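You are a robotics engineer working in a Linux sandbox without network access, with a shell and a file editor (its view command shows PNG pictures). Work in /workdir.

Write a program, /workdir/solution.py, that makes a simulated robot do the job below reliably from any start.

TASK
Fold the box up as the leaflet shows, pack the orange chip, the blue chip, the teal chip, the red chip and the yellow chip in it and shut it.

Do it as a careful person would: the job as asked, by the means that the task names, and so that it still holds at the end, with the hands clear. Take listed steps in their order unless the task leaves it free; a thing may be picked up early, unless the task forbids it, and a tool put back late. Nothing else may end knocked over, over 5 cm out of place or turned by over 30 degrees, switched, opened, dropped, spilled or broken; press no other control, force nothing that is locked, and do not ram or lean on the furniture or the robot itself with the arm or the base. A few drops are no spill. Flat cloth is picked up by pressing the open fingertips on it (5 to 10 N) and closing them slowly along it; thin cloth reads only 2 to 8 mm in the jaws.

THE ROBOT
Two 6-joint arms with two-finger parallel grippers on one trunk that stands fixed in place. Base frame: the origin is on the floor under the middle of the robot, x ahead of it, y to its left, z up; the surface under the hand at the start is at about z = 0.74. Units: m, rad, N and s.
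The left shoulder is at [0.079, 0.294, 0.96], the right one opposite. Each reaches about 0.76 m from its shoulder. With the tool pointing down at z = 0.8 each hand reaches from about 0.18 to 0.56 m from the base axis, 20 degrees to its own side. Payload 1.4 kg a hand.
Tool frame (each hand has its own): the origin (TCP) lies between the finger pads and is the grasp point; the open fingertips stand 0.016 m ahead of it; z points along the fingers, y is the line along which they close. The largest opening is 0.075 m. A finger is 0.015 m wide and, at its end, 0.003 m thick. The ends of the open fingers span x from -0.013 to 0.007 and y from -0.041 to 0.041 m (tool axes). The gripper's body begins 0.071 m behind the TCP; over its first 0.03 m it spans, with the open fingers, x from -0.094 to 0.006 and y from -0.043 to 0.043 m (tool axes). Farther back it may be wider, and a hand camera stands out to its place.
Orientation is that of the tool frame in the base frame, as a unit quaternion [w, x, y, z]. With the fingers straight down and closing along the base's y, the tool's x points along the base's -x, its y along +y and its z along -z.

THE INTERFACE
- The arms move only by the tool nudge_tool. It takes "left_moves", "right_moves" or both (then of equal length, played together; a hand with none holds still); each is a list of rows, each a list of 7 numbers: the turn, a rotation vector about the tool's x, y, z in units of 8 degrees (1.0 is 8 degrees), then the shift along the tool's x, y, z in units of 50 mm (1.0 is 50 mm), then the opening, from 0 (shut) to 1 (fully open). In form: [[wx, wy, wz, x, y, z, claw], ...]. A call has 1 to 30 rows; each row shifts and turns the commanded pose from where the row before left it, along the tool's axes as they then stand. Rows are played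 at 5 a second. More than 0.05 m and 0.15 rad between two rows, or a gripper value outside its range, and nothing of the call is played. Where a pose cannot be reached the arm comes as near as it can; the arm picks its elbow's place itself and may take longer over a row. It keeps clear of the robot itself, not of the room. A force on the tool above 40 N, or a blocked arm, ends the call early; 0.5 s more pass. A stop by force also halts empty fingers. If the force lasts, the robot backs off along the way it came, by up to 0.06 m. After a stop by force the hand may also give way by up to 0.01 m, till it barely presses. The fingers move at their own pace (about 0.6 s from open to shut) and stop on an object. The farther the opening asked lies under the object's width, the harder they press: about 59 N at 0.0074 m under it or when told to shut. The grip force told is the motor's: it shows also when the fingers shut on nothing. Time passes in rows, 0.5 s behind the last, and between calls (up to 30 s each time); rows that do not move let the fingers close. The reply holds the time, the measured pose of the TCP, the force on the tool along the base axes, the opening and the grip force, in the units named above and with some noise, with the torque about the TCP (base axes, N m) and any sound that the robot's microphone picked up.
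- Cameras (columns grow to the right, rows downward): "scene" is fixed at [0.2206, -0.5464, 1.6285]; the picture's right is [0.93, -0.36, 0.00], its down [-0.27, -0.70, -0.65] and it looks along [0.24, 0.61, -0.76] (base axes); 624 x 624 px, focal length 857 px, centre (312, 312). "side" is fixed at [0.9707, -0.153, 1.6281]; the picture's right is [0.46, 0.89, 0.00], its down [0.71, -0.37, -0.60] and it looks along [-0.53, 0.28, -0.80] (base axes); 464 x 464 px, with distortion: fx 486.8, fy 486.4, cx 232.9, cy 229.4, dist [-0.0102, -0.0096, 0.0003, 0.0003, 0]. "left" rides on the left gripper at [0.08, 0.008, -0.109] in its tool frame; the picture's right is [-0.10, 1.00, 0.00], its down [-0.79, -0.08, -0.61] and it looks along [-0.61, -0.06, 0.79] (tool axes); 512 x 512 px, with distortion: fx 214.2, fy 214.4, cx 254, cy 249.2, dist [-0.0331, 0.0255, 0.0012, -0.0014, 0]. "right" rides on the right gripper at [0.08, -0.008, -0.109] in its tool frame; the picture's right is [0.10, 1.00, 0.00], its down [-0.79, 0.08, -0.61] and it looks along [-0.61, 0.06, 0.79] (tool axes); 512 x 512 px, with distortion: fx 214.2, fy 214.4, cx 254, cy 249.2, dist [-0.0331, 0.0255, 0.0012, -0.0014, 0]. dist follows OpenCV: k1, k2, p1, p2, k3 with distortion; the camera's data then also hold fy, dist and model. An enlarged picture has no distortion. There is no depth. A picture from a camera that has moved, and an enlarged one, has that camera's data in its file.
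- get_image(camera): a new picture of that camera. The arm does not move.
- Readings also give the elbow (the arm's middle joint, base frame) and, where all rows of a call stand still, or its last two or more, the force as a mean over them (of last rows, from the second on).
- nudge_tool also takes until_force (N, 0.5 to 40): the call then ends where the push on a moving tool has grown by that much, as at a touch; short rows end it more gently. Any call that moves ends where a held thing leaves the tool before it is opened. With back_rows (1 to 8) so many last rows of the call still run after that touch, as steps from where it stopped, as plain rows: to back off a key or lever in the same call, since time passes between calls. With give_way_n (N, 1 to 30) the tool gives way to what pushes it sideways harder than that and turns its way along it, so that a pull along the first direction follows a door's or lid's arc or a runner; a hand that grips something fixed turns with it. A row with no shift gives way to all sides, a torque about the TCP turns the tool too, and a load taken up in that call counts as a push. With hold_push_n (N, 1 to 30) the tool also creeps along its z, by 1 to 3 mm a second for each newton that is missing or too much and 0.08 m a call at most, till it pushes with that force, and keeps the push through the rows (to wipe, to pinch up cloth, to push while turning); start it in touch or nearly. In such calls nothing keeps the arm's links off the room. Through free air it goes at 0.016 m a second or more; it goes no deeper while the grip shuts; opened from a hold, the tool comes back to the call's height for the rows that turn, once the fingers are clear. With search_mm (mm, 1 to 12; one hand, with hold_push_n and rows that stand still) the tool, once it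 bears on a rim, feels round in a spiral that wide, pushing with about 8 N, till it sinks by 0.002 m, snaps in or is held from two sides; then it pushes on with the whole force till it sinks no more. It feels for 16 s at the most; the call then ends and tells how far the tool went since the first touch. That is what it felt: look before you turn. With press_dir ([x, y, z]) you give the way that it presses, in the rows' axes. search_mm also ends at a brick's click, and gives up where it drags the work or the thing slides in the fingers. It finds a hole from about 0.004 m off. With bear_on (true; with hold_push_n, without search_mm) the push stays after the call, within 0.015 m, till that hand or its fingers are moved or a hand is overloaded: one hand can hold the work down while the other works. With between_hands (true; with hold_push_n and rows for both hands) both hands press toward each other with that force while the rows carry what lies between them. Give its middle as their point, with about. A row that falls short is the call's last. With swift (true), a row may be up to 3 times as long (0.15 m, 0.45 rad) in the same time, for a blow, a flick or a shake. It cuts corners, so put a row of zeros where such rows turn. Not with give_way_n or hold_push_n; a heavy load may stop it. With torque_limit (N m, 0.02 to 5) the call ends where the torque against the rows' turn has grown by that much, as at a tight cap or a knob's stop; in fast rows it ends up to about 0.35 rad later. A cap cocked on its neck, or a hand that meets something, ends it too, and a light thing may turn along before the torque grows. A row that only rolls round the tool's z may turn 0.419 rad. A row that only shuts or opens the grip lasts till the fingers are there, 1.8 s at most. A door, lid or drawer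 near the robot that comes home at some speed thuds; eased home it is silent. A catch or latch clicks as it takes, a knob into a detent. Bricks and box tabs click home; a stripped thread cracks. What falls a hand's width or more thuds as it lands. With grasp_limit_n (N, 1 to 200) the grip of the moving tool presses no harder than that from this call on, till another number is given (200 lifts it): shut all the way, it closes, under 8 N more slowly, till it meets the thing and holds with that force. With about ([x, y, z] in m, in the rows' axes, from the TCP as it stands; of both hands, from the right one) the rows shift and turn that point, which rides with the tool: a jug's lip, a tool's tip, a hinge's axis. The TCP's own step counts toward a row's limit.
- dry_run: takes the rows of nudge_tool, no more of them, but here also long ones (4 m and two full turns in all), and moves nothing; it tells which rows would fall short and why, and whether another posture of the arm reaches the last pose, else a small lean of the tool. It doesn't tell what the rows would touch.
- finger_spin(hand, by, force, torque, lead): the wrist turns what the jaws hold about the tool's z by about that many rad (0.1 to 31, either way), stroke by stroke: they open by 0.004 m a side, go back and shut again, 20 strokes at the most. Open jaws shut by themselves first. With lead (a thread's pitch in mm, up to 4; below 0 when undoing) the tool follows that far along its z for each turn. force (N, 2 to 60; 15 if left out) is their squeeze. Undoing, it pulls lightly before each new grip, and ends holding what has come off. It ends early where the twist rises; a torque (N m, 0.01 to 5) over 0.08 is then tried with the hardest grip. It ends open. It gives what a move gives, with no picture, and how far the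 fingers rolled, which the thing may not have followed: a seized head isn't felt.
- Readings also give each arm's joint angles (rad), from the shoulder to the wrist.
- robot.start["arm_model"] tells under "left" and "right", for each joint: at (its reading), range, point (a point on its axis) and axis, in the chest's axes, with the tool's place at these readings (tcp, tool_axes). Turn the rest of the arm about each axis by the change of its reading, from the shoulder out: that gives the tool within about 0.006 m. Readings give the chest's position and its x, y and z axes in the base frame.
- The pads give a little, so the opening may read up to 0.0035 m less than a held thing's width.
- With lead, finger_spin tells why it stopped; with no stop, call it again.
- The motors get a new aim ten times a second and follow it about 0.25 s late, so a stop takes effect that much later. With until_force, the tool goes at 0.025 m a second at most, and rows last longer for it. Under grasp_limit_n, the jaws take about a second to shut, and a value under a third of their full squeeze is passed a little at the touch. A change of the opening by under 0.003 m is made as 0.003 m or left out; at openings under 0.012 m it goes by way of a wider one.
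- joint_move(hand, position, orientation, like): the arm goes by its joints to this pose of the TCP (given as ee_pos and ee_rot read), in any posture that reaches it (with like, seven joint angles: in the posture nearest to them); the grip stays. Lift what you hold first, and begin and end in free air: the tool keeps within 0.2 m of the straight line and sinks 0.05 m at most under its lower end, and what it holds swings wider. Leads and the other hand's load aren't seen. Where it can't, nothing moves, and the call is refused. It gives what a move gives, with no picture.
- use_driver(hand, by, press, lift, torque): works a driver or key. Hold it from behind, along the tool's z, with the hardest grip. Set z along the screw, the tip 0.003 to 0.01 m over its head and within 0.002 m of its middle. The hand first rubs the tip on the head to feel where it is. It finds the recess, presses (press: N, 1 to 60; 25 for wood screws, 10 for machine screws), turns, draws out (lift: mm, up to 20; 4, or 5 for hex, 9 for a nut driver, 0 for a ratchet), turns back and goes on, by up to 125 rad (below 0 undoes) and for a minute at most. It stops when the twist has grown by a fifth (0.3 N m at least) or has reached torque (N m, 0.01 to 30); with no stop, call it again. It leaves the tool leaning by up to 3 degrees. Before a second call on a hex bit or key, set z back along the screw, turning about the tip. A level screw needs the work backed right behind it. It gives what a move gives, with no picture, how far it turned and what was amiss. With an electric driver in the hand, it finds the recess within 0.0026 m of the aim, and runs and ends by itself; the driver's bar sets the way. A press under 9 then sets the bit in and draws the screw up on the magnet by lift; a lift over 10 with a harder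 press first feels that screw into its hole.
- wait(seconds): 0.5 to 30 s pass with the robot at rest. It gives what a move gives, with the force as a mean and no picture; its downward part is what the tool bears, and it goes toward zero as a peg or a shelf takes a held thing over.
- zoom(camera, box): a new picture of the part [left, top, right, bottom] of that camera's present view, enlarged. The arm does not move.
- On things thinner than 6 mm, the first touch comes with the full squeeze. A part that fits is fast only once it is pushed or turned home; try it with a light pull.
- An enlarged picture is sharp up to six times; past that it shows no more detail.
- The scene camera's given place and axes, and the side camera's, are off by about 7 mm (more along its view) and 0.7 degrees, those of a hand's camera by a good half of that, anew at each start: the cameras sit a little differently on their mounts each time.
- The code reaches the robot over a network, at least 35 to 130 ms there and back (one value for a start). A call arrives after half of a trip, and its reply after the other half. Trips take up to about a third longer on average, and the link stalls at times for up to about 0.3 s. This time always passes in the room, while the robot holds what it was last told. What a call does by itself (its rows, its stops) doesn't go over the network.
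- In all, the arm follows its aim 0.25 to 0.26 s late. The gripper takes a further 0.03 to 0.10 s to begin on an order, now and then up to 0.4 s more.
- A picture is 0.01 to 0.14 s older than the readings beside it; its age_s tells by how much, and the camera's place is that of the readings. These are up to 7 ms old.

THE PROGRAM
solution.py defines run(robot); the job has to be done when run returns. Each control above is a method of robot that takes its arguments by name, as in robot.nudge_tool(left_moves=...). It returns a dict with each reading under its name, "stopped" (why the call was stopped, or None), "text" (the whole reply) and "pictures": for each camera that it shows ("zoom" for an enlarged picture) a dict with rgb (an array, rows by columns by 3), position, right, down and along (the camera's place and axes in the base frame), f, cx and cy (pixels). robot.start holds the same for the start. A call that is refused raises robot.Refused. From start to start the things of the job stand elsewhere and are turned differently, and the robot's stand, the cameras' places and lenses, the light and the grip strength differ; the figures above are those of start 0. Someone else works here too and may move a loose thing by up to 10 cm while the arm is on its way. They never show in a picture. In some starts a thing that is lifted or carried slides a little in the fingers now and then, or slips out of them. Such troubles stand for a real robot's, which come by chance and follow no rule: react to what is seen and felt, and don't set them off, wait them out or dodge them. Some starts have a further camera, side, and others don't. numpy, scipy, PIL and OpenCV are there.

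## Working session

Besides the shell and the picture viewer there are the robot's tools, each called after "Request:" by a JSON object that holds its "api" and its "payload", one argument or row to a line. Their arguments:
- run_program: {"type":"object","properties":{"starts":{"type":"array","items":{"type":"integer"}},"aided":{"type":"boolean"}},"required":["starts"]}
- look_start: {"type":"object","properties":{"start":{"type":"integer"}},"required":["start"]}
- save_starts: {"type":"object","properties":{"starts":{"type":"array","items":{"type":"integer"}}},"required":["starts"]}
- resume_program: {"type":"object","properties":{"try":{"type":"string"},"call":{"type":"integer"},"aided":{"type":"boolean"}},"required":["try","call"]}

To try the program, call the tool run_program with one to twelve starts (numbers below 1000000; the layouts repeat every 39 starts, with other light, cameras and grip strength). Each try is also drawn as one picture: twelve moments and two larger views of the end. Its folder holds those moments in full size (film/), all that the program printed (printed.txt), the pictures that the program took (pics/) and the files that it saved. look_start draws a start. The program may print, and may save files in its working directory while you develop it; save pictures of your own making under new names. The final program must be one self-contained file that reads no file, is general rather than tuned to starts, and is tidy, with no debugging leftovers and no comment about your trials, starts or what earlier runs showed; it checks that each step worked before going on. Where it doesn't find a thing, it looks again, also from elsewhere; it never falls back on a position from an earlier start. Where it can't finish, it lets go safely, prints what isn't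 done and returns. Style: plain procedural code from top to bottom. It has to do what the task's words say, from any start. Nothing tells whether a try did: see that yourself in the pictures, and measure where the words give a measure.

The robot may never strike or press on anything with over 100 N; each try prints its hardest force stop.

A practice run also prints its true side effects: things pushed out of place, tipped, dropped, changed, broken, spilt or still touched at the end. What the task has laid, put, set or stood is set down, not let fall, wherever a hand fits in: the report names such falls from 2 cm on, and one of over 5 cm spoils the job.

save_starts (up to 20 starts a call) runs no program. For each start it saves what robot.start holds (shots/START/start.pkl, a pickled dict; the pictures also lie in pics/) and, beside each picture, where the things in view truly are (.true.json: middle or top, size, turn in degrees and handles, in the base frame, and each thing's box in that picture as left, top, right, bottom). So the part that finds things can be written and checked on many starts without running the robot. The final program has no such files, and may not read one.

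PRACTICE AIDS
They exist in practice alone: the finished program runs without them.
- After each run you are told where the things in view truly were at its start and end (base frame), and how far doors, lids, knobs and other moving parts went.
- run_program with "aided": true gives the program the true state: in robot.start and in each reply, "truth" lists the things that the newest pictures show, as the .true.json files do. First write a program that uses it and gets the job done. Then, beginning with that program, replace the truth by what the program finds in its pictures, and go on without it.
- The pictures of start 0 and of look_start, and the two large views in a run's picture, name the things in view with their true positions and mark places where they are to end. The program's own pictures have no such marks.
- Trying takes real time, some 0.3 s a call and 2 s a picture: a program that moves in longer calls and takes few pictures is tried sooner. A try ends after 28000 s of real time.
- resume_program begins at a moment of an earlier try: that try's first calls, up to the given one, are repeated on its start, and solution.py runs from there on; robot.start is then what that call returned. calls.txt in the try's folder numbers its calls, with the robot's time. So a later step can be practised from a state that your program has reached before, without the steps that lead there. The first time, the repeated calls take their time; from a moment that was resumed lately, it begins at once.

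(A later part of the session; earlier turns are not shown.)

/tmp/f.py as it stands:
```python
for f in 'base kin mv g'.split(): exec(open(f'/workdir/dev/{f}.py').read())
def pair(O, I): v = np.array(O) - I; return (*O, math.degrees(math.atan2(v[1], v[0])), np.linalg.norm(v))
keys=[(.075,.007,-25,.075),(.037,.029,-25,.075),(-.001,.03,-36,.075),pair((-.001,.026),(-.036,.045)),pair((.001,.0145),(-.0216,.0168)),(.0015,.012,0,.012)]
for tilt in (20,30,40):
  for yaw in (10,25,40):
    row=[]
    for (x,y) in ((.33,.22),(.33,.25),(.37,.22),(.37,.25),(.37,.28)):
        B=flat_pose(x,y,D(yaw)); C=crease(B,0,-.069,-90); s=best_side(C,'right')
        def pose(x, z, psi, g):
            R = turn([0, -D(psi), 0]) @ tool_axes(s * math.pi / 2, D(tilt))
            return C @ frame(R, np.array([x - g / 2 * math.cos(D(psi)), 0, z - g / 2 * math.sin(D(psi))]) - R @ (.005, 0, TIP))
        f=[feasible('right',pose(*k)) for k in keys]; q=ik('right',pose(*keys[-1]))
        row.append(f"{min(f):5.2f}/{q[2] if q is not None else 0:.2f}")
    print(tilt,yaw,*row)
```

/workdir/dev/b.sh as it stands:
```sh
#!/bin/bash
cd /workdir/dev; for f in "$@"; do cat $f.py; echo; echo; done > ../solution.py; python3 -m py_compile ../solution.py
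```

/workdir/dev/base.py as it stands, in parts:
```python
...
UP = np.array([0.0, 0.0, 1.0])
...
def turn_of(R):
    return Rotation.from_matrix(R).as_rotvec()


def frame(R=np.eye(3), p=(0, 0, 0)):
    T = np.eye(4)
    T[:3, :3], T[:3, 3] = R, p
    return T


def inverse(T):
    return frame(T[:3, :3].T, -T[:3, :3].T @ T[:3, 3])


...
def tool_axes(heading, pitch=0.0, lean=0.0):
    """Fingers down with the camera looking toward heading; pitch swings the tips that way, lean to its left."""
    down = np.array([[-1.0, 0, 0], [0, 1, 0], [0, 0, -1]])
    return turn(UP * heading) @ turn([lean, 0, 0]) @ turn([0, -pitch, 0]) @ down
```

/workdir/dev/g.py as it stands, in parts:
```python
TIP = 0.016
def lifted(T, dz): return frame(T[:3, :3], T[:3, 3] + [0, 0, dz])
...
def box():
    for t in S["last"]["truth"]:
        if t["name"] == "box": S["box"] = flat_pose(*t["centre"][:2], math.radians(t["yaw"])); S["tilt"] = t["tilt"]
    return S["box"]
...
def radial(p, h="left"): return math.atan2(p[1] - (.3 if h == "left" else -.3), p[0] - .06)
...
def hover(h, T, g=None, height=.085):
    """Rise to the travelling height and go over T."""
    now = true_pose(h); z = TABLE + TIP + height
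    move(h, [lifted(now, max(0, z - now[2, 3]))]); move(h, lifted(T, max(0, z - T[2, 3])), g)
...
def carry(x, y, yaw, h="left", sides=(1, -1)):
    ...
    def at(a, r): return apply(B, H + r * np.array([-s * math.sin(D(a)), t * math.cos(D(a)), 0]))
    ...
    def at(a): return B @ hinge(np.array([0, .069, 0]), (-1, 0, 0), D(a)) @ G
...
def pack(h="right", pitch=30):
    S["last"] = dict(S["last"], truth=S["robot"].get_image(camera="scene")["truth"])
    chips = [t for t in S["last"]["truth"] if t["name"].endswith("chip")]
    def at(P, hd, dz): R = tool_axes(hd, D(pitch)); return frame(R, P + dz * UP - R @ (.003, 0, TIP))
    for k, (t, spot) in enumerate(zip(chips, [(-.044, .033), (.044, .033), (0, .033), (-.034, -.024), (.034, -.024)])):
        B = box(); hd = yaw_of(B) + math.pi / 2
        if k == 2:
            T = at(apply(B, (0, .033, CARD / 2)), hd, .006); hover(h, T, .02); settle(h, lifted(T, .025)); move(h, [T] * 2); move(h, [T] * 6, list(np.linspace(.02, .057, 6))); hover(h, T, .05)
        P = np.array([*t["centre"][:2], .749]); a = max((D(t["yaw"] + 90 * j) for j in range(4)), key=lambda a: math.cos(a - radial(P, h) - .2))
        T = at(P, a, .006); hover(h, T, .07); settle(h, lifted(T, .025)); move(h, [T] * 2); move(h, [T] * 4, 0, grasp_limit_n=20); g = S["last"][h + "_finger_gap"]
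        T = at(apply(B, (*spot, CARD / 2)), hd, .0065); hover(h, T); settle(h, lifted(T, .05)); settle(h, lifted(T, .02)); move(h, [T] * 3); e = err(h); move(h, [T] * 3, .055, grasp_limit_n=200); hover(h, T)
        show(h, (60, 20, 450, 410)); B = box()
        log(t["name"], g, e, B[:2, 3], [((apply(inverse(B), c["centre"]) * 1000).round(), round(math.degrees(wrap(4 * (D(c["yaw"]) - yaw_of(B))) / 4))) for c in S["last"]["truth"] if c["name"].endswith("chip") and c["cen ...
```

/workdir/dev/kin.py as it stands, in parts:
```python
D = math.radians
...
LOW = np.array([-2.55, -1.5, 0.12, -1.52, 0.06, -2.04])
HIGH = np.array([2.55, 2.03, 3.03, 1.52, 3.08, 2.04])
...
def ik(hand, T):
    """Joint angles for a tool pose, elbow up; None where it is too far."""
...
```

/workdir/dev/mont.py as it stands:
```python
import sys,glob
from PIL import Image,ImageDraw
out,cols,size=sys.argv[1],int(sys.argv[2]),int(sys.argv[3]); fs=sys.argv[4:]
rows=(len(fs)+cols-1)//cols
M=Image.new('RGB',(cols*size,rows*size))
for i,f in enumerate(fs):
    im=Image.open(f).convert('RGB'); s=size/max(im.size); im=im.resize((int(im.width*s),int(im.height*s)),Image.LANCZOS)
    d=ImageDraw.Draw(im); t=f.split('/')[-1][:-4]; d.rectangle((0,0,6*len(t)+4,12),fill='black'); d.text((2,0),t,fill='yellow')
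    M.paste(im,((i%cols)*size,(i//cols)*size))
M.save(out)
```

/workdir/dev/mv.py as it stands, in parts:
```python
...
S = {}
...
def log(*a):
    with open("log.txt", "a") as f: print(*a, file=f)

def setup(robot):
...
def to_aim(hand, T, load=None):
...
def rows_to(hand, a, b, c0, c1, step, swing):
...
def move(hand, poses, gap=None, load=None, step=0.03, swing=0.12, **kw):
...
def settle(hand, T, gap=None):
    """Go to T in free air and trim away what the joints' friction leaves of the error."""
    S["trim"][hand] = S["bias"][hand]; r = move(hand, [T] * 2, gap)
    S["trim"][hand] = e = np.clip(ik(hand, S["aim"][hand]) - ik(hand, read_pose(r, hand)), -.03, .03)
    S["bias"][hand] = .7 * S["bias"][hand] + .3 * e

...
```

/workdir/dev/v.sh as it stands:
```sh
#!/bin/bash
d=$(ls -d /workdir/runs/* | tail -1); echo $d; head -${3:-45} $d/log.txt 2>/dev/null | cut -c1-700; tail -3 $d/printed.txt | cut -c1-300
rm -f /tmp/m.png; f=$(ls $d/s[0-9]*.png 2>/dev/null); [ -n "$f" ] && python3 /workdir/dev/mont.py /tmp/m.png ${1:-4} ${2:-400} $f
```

Request:
{"api": "resume_program", "payload": {
  "try": "runs/072_start12",
  "call": 583,
  "aided": true
}}

```text
start 12: the program crashed; ended at 1125 s after 18 calls; force stops 0; side effects: none; picture: runs/073_start12/film.png
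truly, at the start (base frame, m): box middle [0.392, 0.09, 0.741], turned 3.0 degrees; orange chip middle [0.257, -0.189, 0.757], turned -89.0 degrees; box inside top [0.392, 0.092, 0.743], turned 3.0 degrees; blue chip middle [0.297, -0.281, 0.757], turned -94.0 degrees; teal chip middle [0.345, -0.193, 0.757], turned -92.0 degrees; red chip middle [0.385, -0.284, 0.757], turned -88.0 degrees; yellow chip middle [0.433, -0.196, 0.757], turned -95.0 degrees; chip board middle [0.343, -0.238, 0.744], turned -92.0 degrees; box left front ear middle [0.278, -0.011, 0.741], turned to -0.0 degrees (shut 90.0, open 0.0); box left side middle [0.273, 0.083, 0.741], turned to 0.0 degrees (shut 90.0, open 0.0); box front wall middle [0.397, -0.002, 0.741], turned to -0.0 degrees (shut 90.0, open 0.0); box wall top middle [0.398, -0.028, 0.741], turned to -0.0 degrees (shut 90.0, open 0.0); box inner wall middle [0.4, -0.053, 0.741], turned to 0.0 degrees (shut 90.0, open 0.0); box left back ear middle [0.268, 0.174, 0.741], turned to 0.0 degrees (shut 90.0, open 0.0); yellow cloth middle [0.461, -0.409, 0.757], its own corners [[0.449, -0.427, 0.754], [0.337, -0.405, 0.749], [0.501, -0.349, 0.741], [0.576, -0.455, 0.741]], 28% lying open; box back wall middle [0.386, 0.182, 0.741], turned to -0.0 degrees (shut 90.0, open 0.0)
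truly, at the end (base frame, m): box middle [0.381, 0.238, 0.741], turned -18.0 degrees; orange chip middle [0.257, -0.189, 0.757], turned -89.0 degrees; box inside top [0.382, 0.24, 0.743], turned -18.0 degrees; blue chip middle [0.297, -0.281, 0.757], turned -94.0 degrees; teal chip middle [0.345, -0.193, 0.757], turned -92.0 degrees; red chip middle [0.385, -0.284, 0.757], turned -88.0 degrees; yellow chip middle [0.433, -0.196, 0.757], turned -95.0 degrees; box lid flap middle [0.447, 0.441, 0.852], turned to 65.2 degrees (shut 90.0, open 0.0); chip board middle [0.343, -0.238, 0.744], turned -92.0 degrees; box left lid wing middle [0.341, 0.414, 0.816], turned to 89.8 degrees (shut 90.0, open 0.0); box lid middle [0.431, 0.392, 0.8], turned to -0.9 degrees (shut 90.0, open 0.0); box right lid wing middle [0.518, 0.357, 0.816], turned to 85.2 degrees (shut 90.0, open 0.0); box back wall middle [0.408, 0.322, 0.754], turned to 33.0 degrees (shut 90.0, open 0.0); box left back ear middle [0.334, 0.324, 0.764], turned to 87.2 degrees (shut 90.0, open 0.0); box right back ear middle [0.47, 0.281, 0.764], turned to 83.8 degrees (shut 90.0, open 0.0); box left side middle [0.289, 0.268, 0.764], turned to 89.1 degrees (shut 90.0, open 0.0)
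truly, parts that move: box left front ear turns from 90 (shut) to 0 (open) degrees: -0 at the start, -0 to 89.6 on the way, 89.6 at the end; box left side turns from 90 (shut) to 0 (open) degrees: 0 at the start, 0 to 89.1 on the way, 89.1 at the end; box front wall turns from 90 (shut) to 0 (open) degrees: -0 at the start, -0 to 90.5 on the way, 89.3 at the end; box wall top turns from 90 (shut) to 0 (open) degrees: -0 at the start, -0 to 87.2 on the way, 86.8 at the end; box inner wall turns from 90 (shut) to 0 (open) degrees: 0 at the start, 0 to 94.4 on the way, 92.3 at the end; box left back ear turns from 90 (shut) to 0 (open) degrees: 0 at the start, 0 to 88.5 on the way, 87.2 at the end; box back wall turns from 90 (shut) to 0 (open) degrees: -0 at the start, -0 to 76.9 on the way, 33 at the end; box lid flap turns from 90 (shut) to 0 (open) degrees: 72.4 at the start, 65.2 to 72.4 on the way, 65.2 at the end
Traceback (most recent call last):
  File "solution.py", line 534, in run
    move("left", frame(tool_axes(0, .3), (.4, .5, .9))); pack()
                                                         ~~~~^^
  File "solution.py", line 526, in pack
    T = at(P, a, .006); hover(h, T, .07); settle(h, lifted(T, .025)); move(h, [T] * 2); move(h, [T] * 4, 0, grasp_limit_n=20); g = S["last"][h + "_finger_gap"]
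                                          ~~~~~~^^^^^^^^^^^^^^^^^^^^
  File "solution.py", line 248, in settle
    S["trim"][hand] = S["bias"][hand]; r = move(hand, [T] * 2, gap)
                                           ~~~~^^^^^^^^^^^^^^^^^^^^
  File "solution.py", line 242, in move
    raise Blocked(r["stopped"])
<run_path>.Blocked: None
```

```bash
cd /workdir; dev/v.sh 5 360 | sed 's/array//g'
```

```text
/workdir/runs/073_start12
carried 0.0025 [0.365 0.191] -27
   > right hand out of reach, approached as far as the arm can: row 2 (row 2: the arm would meet the robot's body; short by 0
  File "solution.py", line 242, in move
    raise Blocked(r["stopped"])
<run_path>.Blocked: None
```

```bash
cd /workdir/dev; python3 - <<'E'
s=open('g.py').read()
s=s.replace('''a = max((D(t["yaw"] + 90 * j) for j in range(4)), key=lambda a: math.cos(a - radial(P, h) - .2))''','''a = next(a for a in sorted((D(t["yaw"] + 90 * j) for j in range(4)), key=lambda a: -math.cos(a - radial(P, h) - .2)) if clear(h, [at(P, a, .085), at(P, a, .003)]))''')
s+='''def clear(h, poses):
    rows, a = [], S["aim"][h]
    try: aims = [to_aim(h, T) for T in poses]
    except RuntimeError: return False
    for T in aims:
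        for b, _ in rows_to(h, a, T, 0, 0, .05, .14)[::-3][::-1]:
            d = inverse(a) @ b; rows.append([*map(float, turn_of(d[:3, :3]) / D(8)), *map(float, d[:3, 3] / .05), 1]); a = b
    text = S["robot"].dry_run(**{h + "_moves": rows})["text"]; log("dry", text[:200].replace("\\n", " | "))
    return "short" not in text
'''
open('g.py','w').write(s)
E
cat > e7.py <<'E'
def run(robot):
    setup(robot); box(); carry(.37, .19, -28)
    move("left", frame(tool_axes(0, .5), (.42, .16, .93))); move("left", frame(tool_axes(1, .5), (.3, .55, .95))); pack()
E
./b.sh base kin mv g e7
```

```text
(no output)
```

Request:
{"api": "resume_program", "payload": {
  "try": "runs/072_start12",
  "call": 583,
  "aided": true
}}

```text
start 12: the program crashed; ended at 1161 s after 41 calls; force stops 0; side effects: chip blue is still touched; chip orange was dropped, not set down; orange chip was let fall 5 cm into its place; picture: runs/074_start12/film.png
truly, at the start (base frame, m): box middle [0.392, 0.09, 0.741], turned 3.0 degrees; orange chip middle [0.257, -0.189, 0.757], turned -89.0 degrees; box inside top [0.392, 0.092, 0.743], turned 3.0 degrees; blue chip middle [0.297, -0.281, 0.757], turned -94.0 degrees; teal chip middle [0.345, -0.193, 0.757], turned -92.0 degrees; red chip middle [0.385, -0.284, 0.757], turned -88.0 degrees; yellow chip middle [0.433, -0.196, 0.757], turned -95.0 degrees; chip board middle [0.343, -0.238, 0.744], turned -92.0 degrees; box left front ear middle [0.278, -0.011, 0.741], turned to -0.0 degrees (shut 90.0, open 0.0); box left side middle [0.273, 0.083, 0.741], turned to 0.0 degrees (shut 90.0, open 0.0); box front wall middle [0.397, -0.002, 0.741], turned to -0.0 degrees (shut 90.0, open 0.0); box wall top middle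 [0.398, -0.028, 0.741], turned to -0.0 degrees (shut 90.0, open 0.0); box inner wall middle [0.4, -0.053, 0.741], turned to 0.0 degrees (shut 90.0, open 0.0); box left back ear middle [0.268, 0.174, 0.741], turned to 0.0 degrees (shut 90.0, open 0.0); yellow cloth middle [0.461, -0.409, 0.757], its own corners [[0.449, -0.427, 0.754], [0.337, -0.405, 0.749], [0.501, -0.349, 0.741], [0.576, -0.455, 0.741]], 28% lying open; box back wall middle [0.386, 0.182, 0.741], turned to -0.0 degrees (shut 90.0, open 0.0)
truly, at the end (base frame, m): box middle [0.365, 0.191, 0.741], turned -27.0 degrees; orange chip middle [0.274, -0.185, 0.757], turned -86.0 degrees; box inside top [0.366, 0.192, 0.743], turned -27.0 degrees; blue chip middle [0.303, -0.281, 0.826], turned -94.0 degrees; teal chip middle [0.345, -0.193, 0.757], turned -92.0 degrees; red chip middle [0.385, -0.284, 0.757], turned -88.0 degrees; yellow chip middle [0.433, -0.196, 0.757], turned -95.0 degrees; chip board middle [0.343, -0.238, 0.744], turned -92.0 degrees; yellow cloth middle [0.461, -0.409, 0.757], its own corners [[0.449, -0.427, 0.754], [0.337, -0.405, 0.749], [0.501, -0.349, 0.741], [0.576, -0.455, 0.741]], 28% lying open; box left lid wing middle [0.353, 0.368, 0.819], turned to 89.8 degrees (shut 90.0, open 0.0); box lid flap middle [0.46, 0.374, 0.858], turned to 72.3 degrees (shut 90.0, open 0.0); box lid middle [0.438, 0.332, 0.804], turned to -0.2 degrees (shut 90.0, open 0.0); box left back ear middle [0.333, 0.283, 0.764], turned to 87.2 degrees (shut 90.0, open 0.0); box back wall middle [0.406, 0.269, 0.754], turned to 34.9 degrees (shut 90.0, open 0.0); box left side middle [0.279, 0.235, 0.764], turned to 89.1 degrees (shut 90.0, open 0.0); box right lid wing middle [0.518, 0.282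, 0.819], turned to 85.2 degrees (shut 90.0, open 0.0)
truly, parts that move: box left front ear turns from 90 (shut) to 0 (open) degrees: -0 at the start, -0 to 89.6 on the way, 89.6 at the end; box left side turns from 90 (shut) to 0 (open) degrees: 0 at the start, 0 to 89.1 on the way, 89.1 at the end; box front wall turns from 90 (shut) to 0 (open) degrees: -0 at the start, -0 to 89.3 on the way, 89.3 at the end; box wall top turns from 90 (shut) to 0 (open) degrees: -0 at the start, -0 to 86.8 on the way, 86.8 at the end; box inner wall turns from 90 (shut) to 0 (open) degrees: 0 at the start, 0 to 92.3 on the way, 92.3 at the end; box left back ear turns from 90 (shut) to 0 (open) degrees: 0 at the start, 0 to 87.2 on the way, 87.2 at the end; box back wall turns from 90 (shut) to 0 (open) degrees: -0 at the start, -0 to 35.3 on the way, 34.9 at the end; box right side turns from 90 (shut) to 0 (open) degrees: 89.1 at the start, 89 to 89.1 on the way, 89 at the end
Traceback (most recent call last):
  File "solution.py", line 543, in run
    move("left", frame(tool_axes(0, .5), (.42, .16, .93))); move("left", frame(tool_axes(1, .5), (.3, .55, .95))); pack()
                                                                                                                   ~~~~^^
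  File "solution.py", line 527, in pack
    T = at(apply(B, (*spot, CARD / 2)), hd, .0065); hover(h, T); settle(h, lifted(T, .05)); settle(h, lifted(T, .02)); move(h, [T] * 3); e = err(h); move(h, [T] * 3, .055, grasp_limit_n=200); hover(h, T)
                                                    ~~~~~^^^^^^
  File "solution.py", line 341, in hover
    move(h, [lifted(now, max(0, z - now[2, 3]))]); move(h, lifted(T, max(0, z - T[2, 3])), g)
                                                   ~~~~^^^^^^^^^^^^^^^^^^^^^^^^^^^^^^^^^^^^^^
  File "solution.py", line 224, in move
    b = to_aim(hand, b, ld)
  File "solution.py", line 199, in to_aim
    if q is None: raise RuntimeError(f"too far {hand} {T[:3, 3].round(3)}")
                  ^^^^^^^^^^^^^^^^^^^^^^^^^^^^^^^^^^^^^^^^^^^^^^^^^^^^^^^^^
RuntimeError: too far right [0.417 0.196 0.841]
```

```bash
cd /workdir; dev/v.sh 5 360 | sed 's/array//g'
```

```text
/workdir/runs/074_start12
carried 0.0025 [0.365 0.191] -27
dry right hand would fall short: row 3 (row 3: the arm would meet the robot's body; short by 0.044 m and 0.0 rad; no clear posture reaches the last pose from here; it does with the tool turned by [-0.017,
dry every row is in reach
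   > stopped in row 3 (right hand): the held thing left the tool; the commanded pose is now the measured one
orange chip 0.0496 e[2.3 0.1 0.8][ 0 -0 0.] [0.365 0.191] []
dry right hand would fall short: row 7 (row 7: the arm would meet the robot's body; short by 0.043 m and 0.0 rad; no clear posture reaches the last pose from here; it does with the tool turned by [0.017, 
dry every row is in reach
    if q is None: raise RuntimeError(f"too far {hand} {T[:3, 3].round(3)}")
                  ^^^^^^^^^^^^^^^^^^^^^^^^^^^^^^^^^^^^^^^^^^^^^^^^^^^^^^^^^
RuntimeError: too far right [0.417 0.196 0.841]
```

```bash
cd /workdir; tail -28 runs/074_start12/calls.txt | tr '\n' ';'; ls runs/074_start12/film; ls runs/074_start12
```

```text
597 1120.6 s nudge_tool;598 1124.1 s nudge_tool;599 1124.2 s get_image;600 1124.4 s dry_run;601 1124.5 s dry_run;602 1125.3 s nudge_tool;603 1128.8 s nudge_tool;604 1130.0 s nudge_tool;605 1131.1 s nudge_tool;606 1133.9 s nudge_tool;607 1136.2 s nudge_tool;608 1137.4 s nudge_tool;609 1141.8 s nudge_tool;610 1142.8 s nudge_tool;611 1143.9 s nudge_tool;612 1145.2 s nudge_tool;613 1147.2 s nudge_tool;614 1148.7 s nudge_tool;615 1149.5 s nudge_tool;616 1149.6 s zoom;617 1149.8 s dry_run;618 1150.0 s dry_run;619 1150.8 s nudge_tool;620 1155.0 s nudge_tool;621 1156.3 s nudge_tool;622 1157.3 s nudge_tool;623 1159.8 s nudge_tool;624 1161.0 s nudge_tool;00_1098s.png
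01_1098s.png
02_1098s.png
03_1124s.png
04_1124s.png
05_1124s.png
06_1124s.png
07_1124s.png
08_1124s.png
09_1161s.png
10_1161s.png
11_1161s.png
calls.txt
film
film.png
log.txt
pics
printed.txt
s01.png
solution.py
```

View /workdir/runs/074_start12/film.png

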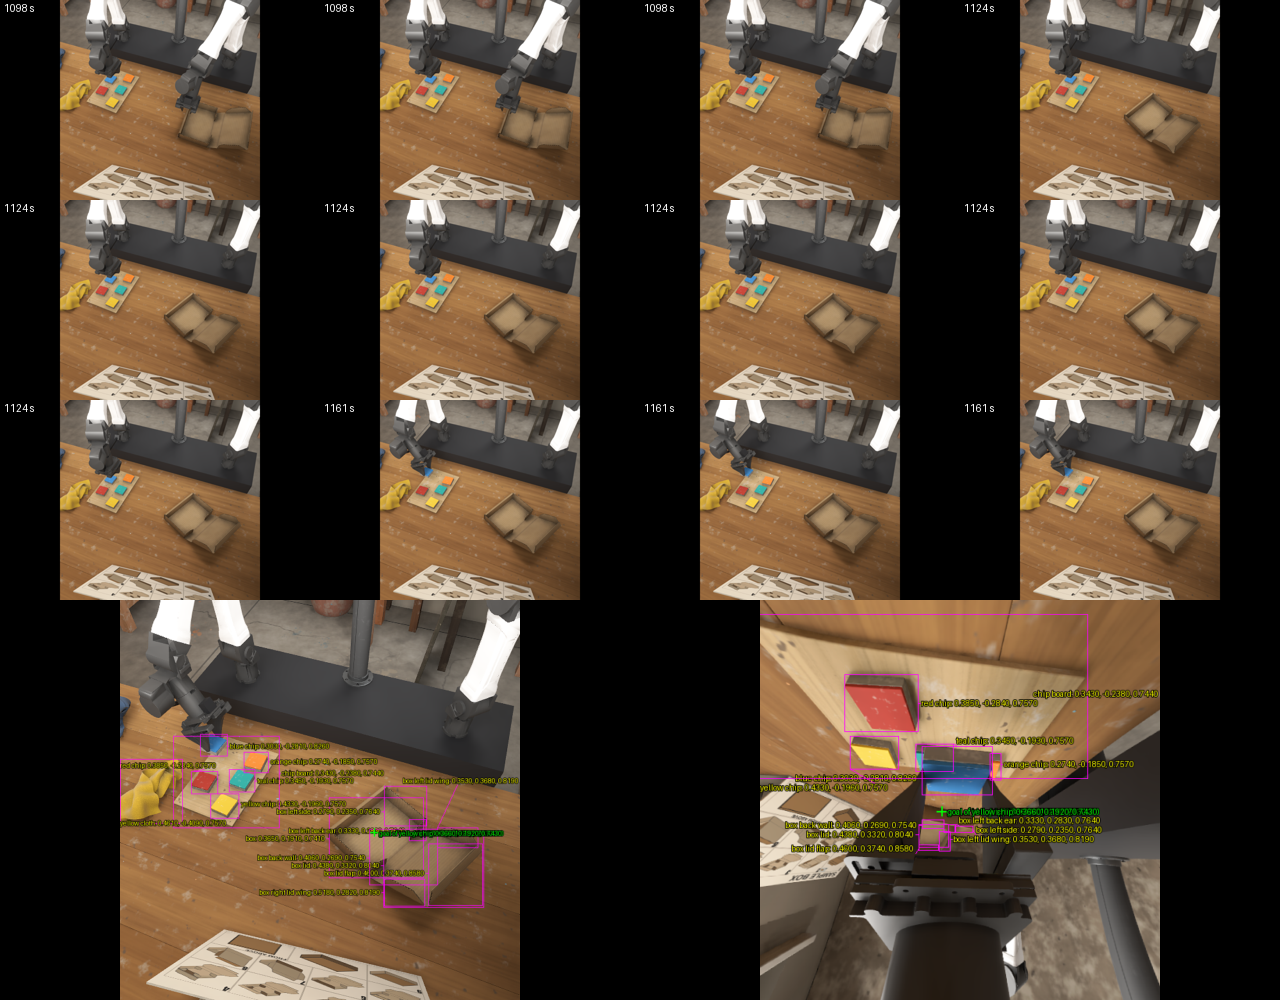

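```bash
cd /workdir/dev; python3 - <<'E'
exec(open('base.py').read()); exec(open('kin.py').read())
for z in (.765,.82,.84,.88):
    print(z,[(p,round(max([r for r in np.arange(.3,.75,.005) if (q:=ik('right',frame(tool_axes(0,D(p)),(.06+r,-.3,z)))) is not None and (q>LOW+.07).all() and (q<HIGH-.1).all()] or [0]),3)) for p in (0,10,20,25,30,35,40,45,55)])
E
cat > e7.py <<'E'
def run(robot):
    setup(robot); h = "right"
    def at(P, hd, dz): R = tool_axes(hd, D(30)); return frame(R, P + dz * UP - R @ (.003, 0, TIP))
    for name, G in (("orange", 200), ("teal", 20), ("orange", 20), ("yellow", 200), ("red", 20), ("teal", 200)):
        t = [t for t in robot.get_image(camera="scene")["truth"] + robot.get_image(camera="side")["truth"] if t["name"] == name + " chip"][0]
        P = np.array([*t["centre"][:2], .749]); a = D(t["yaw"] + 180)
        T = at(P, a, .006); hover(h, T, .07); settle(h, lifted(T, .025)); move(h, [T] * 2); move(h, [T] * 4, 0, grasp_limit_n=G)
        for dz in (.01, .02, .03, .04, .05, .06, .06, .06, .0):
            move(h, lifted(T, dz)); log(name, dz, S["last"]["right_finger_gap"], S["last"]["right_grip_force"], [c["centre"] for c in S["last"]["truth"] if c["name"] == name + " chip"])
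        move(h, [T] * 3, .07, grasp_limit_n=200)
E
./b.sh base kin mv g e7
```

```text
0.765 [(0, np.float64(0.49)), (10, np.float64(0.53)), (20, np.float64(0.575)), (25, np.float64(0.595)), (30, np.float64(0.615)), (35, np.float64(0.635)), (40, np.float64(0.655)), (45, np.float64(0.675)), (55, np.float64(0.705))]
0.82 [(0, np.float64(0.475)), (10, np.float64(0.52)), (20, np.float64(0.565)), (25, np.float64(0.585)), (30, np.float64(0.61)), (35, np.float64(0.63)), (40, np.float64(0.65)), (45, np.float64(0.67)), (55, np.float64(0.705))]
0.84 [(0, np.float64(0.47)), (10, np.float64(0.515)), (20, np.float64(0.56)), (25, np.float64(0.58)), (30, np.float64(0.605)), (35, np.float64(0.625)), (40, np.float64(0.645)), (45, np.float64(0.665)), (55, np.float64(0.705))]
0.88 [(0, np.float64(0.45)), (10, np.float64(0.505)), (20, np.float64(0.55)), (25, np.float64(0.57)), (30, np.float64(0.595)), (35, np.float64(0.615)), (40, np.float64(0.635)), (45, np.float64(0.66)), (55, np.float64(0.695))]
```

Request:
{"api": "resume_program", "payload": {
  "try": "runs/074_start12",
  "call": 599,
  "aided": true
}}

```text
start 12: the program ran to its end; ended at 1232 s after 104 calls; force stops 0; side effects: none; picture: runs/075_start12/film.png
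truly, at the start (base frame, m): box middle [0.392, 0.09, 0.741], turned 3.0 degrees; orange chip middle [0.257, -0.189, 0.757], turned -89.0 degrees; box inside top [0.392, 0.092, 0.743], turned 3.0 degrees; blue chip middle [0.297, -0.281, 0.757], turned -94.0 degrees; teal chip middle [0.345, -0.193, 0.757], turned -92.0 degrees; red chip middle [0.385, -0.284, 0.757], turned -88.0 degrees; yellow chip middle [0.433, -0.196, 0.757], turned -95.0 degrees; chip board middle [0.343, -0.238, 0.744], turned -92.0 degrees; box left front ear middle [0.278, -0.011, 0.741], turned to -0.0 degrees (shut 90.0, open 0.0); box left side middle [0.273, 0.083, 0.741], turned to 0.0 degrees (shut 90.0, open 0.0); box front wall middle [0.397, -0.002, 0.741], turned to -0.0 degrees (shut 90.0, open 0.0); box wall top middle [0.398, -0.028, 0.741], turned to -0.0 degrees (shut 90.0, open 0.0); box inner wall middle [0.4, -0.053, 0.741], turned to 0.0 degrees (shut 90.0, open 0.0); box left back ear middle [0.268, 0.174, 0.741], turned to 0.0 degrees (shut 90.0, open 0.0); yellow cloth middle [0.461, -0.409, 0.757], its own corners [[0.449, -0.427, 0.754], [0.337, -0.405, 0.749], [0.501, -0.349, 0.741], [0.576, -0.455, 0.741]], 28% lying open; box back wall middle [0.386, 0.182, 0.741], turned to -0.0 degrees (shut 90.0, open 0.0)
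truly, at the end (base frame, m): box middle [0.365, 0.191, 0.741], turned -27.0 degrees; orange chip middle [0.255, -0.188, 0.757], turned -87.0 degrees; box inside top [0.366, 0.192, 0.743], turned -27.0 degrees; blue chip middle [0.297, -0.281, 0.757], turned -94.0 degrees; teal chip middle [0.339, -0.194, 0.757], turned -92.0 degrees; red chip middle [0.387, -0.285, 0.757], turned -89.0 degrees; yellow chip middle [0.433, -0.197, 0.757], turned -95.0 degrees; chip board middle [0.343, -0.238, 0.744], turned -92.0 degrees; box left lid wing middle [0.353, 0.368, 0.819], turned to 89.8 degrees (shut 90.0, open 0.0); yellow cloth middle [0.461, -0.409, 0.757], its own corners [[0.449, -0.427, 0.754], [0.337, -0.405, 0.749], [0.501, -0.349, 0.741], [0.576, -0.455, 0.741]], 28% lying open; box lid flap middle [0.46, 0.374, 0.858], turned to 72.3 degrees (shut 90.0, open 0.0); box lid middle [0.438, 0.332, 0.804], turned to -0.2 degrees (shut 90.0, open 0.0); box left back ear middle [0.333, 0.283, 0.764], turned to 87.2 degrees (shut 90.0, open 0.0); box front wall middle [0.333, 0.129, 0.764], turned to 89.3 degrees (shut 90.0, open 0.0); box wall top middle [0.335, 0.132, 0.787], turned to 86.8 degrees (shut 90.0, open 0.0); box inner wall middle [0.337, 0.135, 0.765], turned to 92.3 degrees (shut 90.0, open 0.0)
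truly, parts that move: box left front ear turns from 90 (shut) to 0 (open) degrees: -0 at the start, -0 to -0 on the way, -0 at the end; box left side turns from 90 (shut) to 0 (open) degrees: 0 at the start, 0 to 89.1 on the way, 89.1 at the end; box front wall turns from 90 (shut) to 0 (open) degrees: -0 at the start, -0 to 89.3 on the way, 89.3 at the end; box wall top turns from 90 (shut) to 0 (open) degrees: -0 at the start, -0 to 86.8 on the way, 86.8 at the end; box inner wall turns from 90 (shut) to 0 (open) degrees: 0 at the start, 0 to 92.3 on the way, 92.3 at the end; box left back ear turns from 90 (shut) to 0 (open) degrees: 0 at the start, 0 to 87.2 on the way, 87.2 at the end; box back wall turns from 90 (shut) to 0 (open) degrees: -0 at the start, -0 to 35.3 on the way, 34.9 at the end; box right side turns from 90 (shut) to 0 (open) degrees: 89.1 at the start, 89 to 89.1 on the way, 89 at the end
```

```bash
cd /workdir; dev/v.sh 5 360 70 | sed 's/array//g' | awk '{printf "%s; ", $0} /^[a-z]+ 0.0 /{print ""}'
```

```text
/workdir/runs/075_start12; orange 0.01 0.0489 50.9 [[0.262, -0.188, 0.766]]; orange 0.02 0.0489 50.7 [[0.262, -0.188, 0.776]]; orange 0.03 0.0489 51.2 [[0.262, -0.188, 0.785]]; orange 0.04 0.0489 50.7 [[0.262, -0.188, 0.796]]; orange 0.05 0.0489 50.6 [[0.262, -0.188, 0.806]]; orange 0.06 0.0489 50.9 [[0.262, -0.188, 0.817]]; orange 0.06 0.0489 51.3 [[0.26, -0.188, 0.817]]; orange 0.06 0.0489 51.2 [[0.26, -0.188, 0.817]]; orange 0.0 0.0489 50.9 [[0.253, -0.19, 0.758]]; 
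teal 0.01 0.0496 16.8 [[0.347, -0.192, 0.765]]; teal 0.02 0.0496 17.5 [[0.347, -0.192, 0.774]]; teal 0.03 0.0496 17.3 [[0.347, -0.192, 0.784]]; teal 0.04 0.0496 16.7 [[0.348, -0.192, 0.794]]; teal 0.05 0.0496 16.7 [[0.348, -0.192, 0.805]]; teal 0.06 0.0496 17.2 [[0.348, -0.192, 0.815]]; teal 0.06 0.0496 17.3 [[0.347, -0.192, 0.814]]; teal 0.06 0.0496 17.1 [[0.347, -0.192, 0.815]]; teal 0.0 0.0496 17.4 [[0.341, -0.193, 0.757]]; 
orange 0.01 0.0496 18.5 [[0.263, -0.187, 0.765]]; orange 0.02 0.0496 18.5 [[0.263, -0.187, 0.776]]; orange 0.03 0.0496 18.7 [[0.263, -0.187, 0.786]]; orange 0.04 0.0496 18.5 [[0.264, -0.187, 0.796]]; orange 0.05 0.0496 18.5 [[0.264, -0.187, 0.807]]; orange 0.06 0.0496 18.7 [[0.262, -0.187, 0.816]]; orange 0.06 0.0496 18.3 [[0.262, -0.187, 0.816]]; orange 0.06 0.0496 18.5 [[0.262, -0.187, 0.816]]; orange 0.0 0.0496 18.1 [[0.253, -0.188, 0.758]]; 
yellow 0.01 0.0489 51.2 [[0.435, -0.196, 0.762]]; yellow 0.02 0.0489 51.2 [[0.436, -0.196, 0.772]]; yellow 0.03 0.0489 50.6 [[0.435, -0.196, 0.782]]; yellow 0.04 0.0489 50.9 [[0.436, -0.196, 0.792]]; yellow 0.05 0.0489 51.1 [[0.435, -0.196, 0.802]]; yellow 0.06 0.0489 50.9 [[0.435, -0.196, 0.812]]; yellow 0.06 0.0489 50.6 [[0.434, -0.197, 0.812]]; yellow 0.06 0.0489 51.1 [[0.434, -0.197, 0.812]]; yellow 0.0 0.0489 51.1 [[0.431, -0.197, 0.758]]; 
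red 0.01 0.0496 16.5 [[0.388, -0.285, 0.764]]; red 0.02 0.0496 16.8 [[0.387, -0.285, 0.773]]; red 0.03 0.0496 16.4 [[0.388, -0.285, 0.783]]; red 0.04 0.0496 16.8 [[0.388, -0.285, 0.794]]; red 0.05 0.0496 17.0 [[0.388, -0.285, 0.803]]; red 0.06 0.0496 16.7 [[0.388, -0.285, 0.813]]; red 0.06 0.0496 16.4 [[0.386, -0.285, 0.813]]; red 0.06 0.0496 16.7 [[0.386, -0.285, 0.814]]; red 0.0 0.0496 16.5 [[0.384, -0.285, 0.758]]; 
teal 0.01 0.0489 51.0 [[0.344, -0.193, 0.763]]; teal 0.02 0.0489 51.0 [[0.345, -0.193, 0.774]]; teal 0.03 0.0489 51.2 [[0.345, -0.193, 0.784]]; teal 0.04 0.0489 50.8 [[0.345, -0.193, 0.794]]; teal 0.05 0.0489 50.6 [[0.345, -0.193, 0.804]]; teal 0.06 0.0489 50.7 [[0.345, -0.193, 0.814]]; teal 0.06 0.0489 50.4 [[0.344, -0.193, 0.814]]; teal 0.06 0.0489 50.4 [[0.344, -0.193, 0.814]]; teal 0.0 0.0489 51.2 [[0.339, -0.194, 0.758]]; 
```

```bash
cd /workdir; ls; wc -l dev/*.py
```

```text
__pycache__
dev
pics
runs
shots
solution.py
start0
  127 dev/base.py
   14 dev/dbg.py
   17 dev/e1.py
   45 dev/e2.py
   20 dev/e3.py
    5 dev/e4.py
   10 dev/e5.py
   15 dev/e6.py
   10 dev/e7.py
  250 dev/g.py
   72 dev/g3.py
   49 dev/h.py
   35 dev/kin.py
   23 dev/mkcal.py
   10 dev/mont.py
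  120 dev/mv.py
   53 dev/mv0.py
  109 dev/mv3.py
  116 dev/mv_old.py
  102 dev/see.py
 1202 total
```

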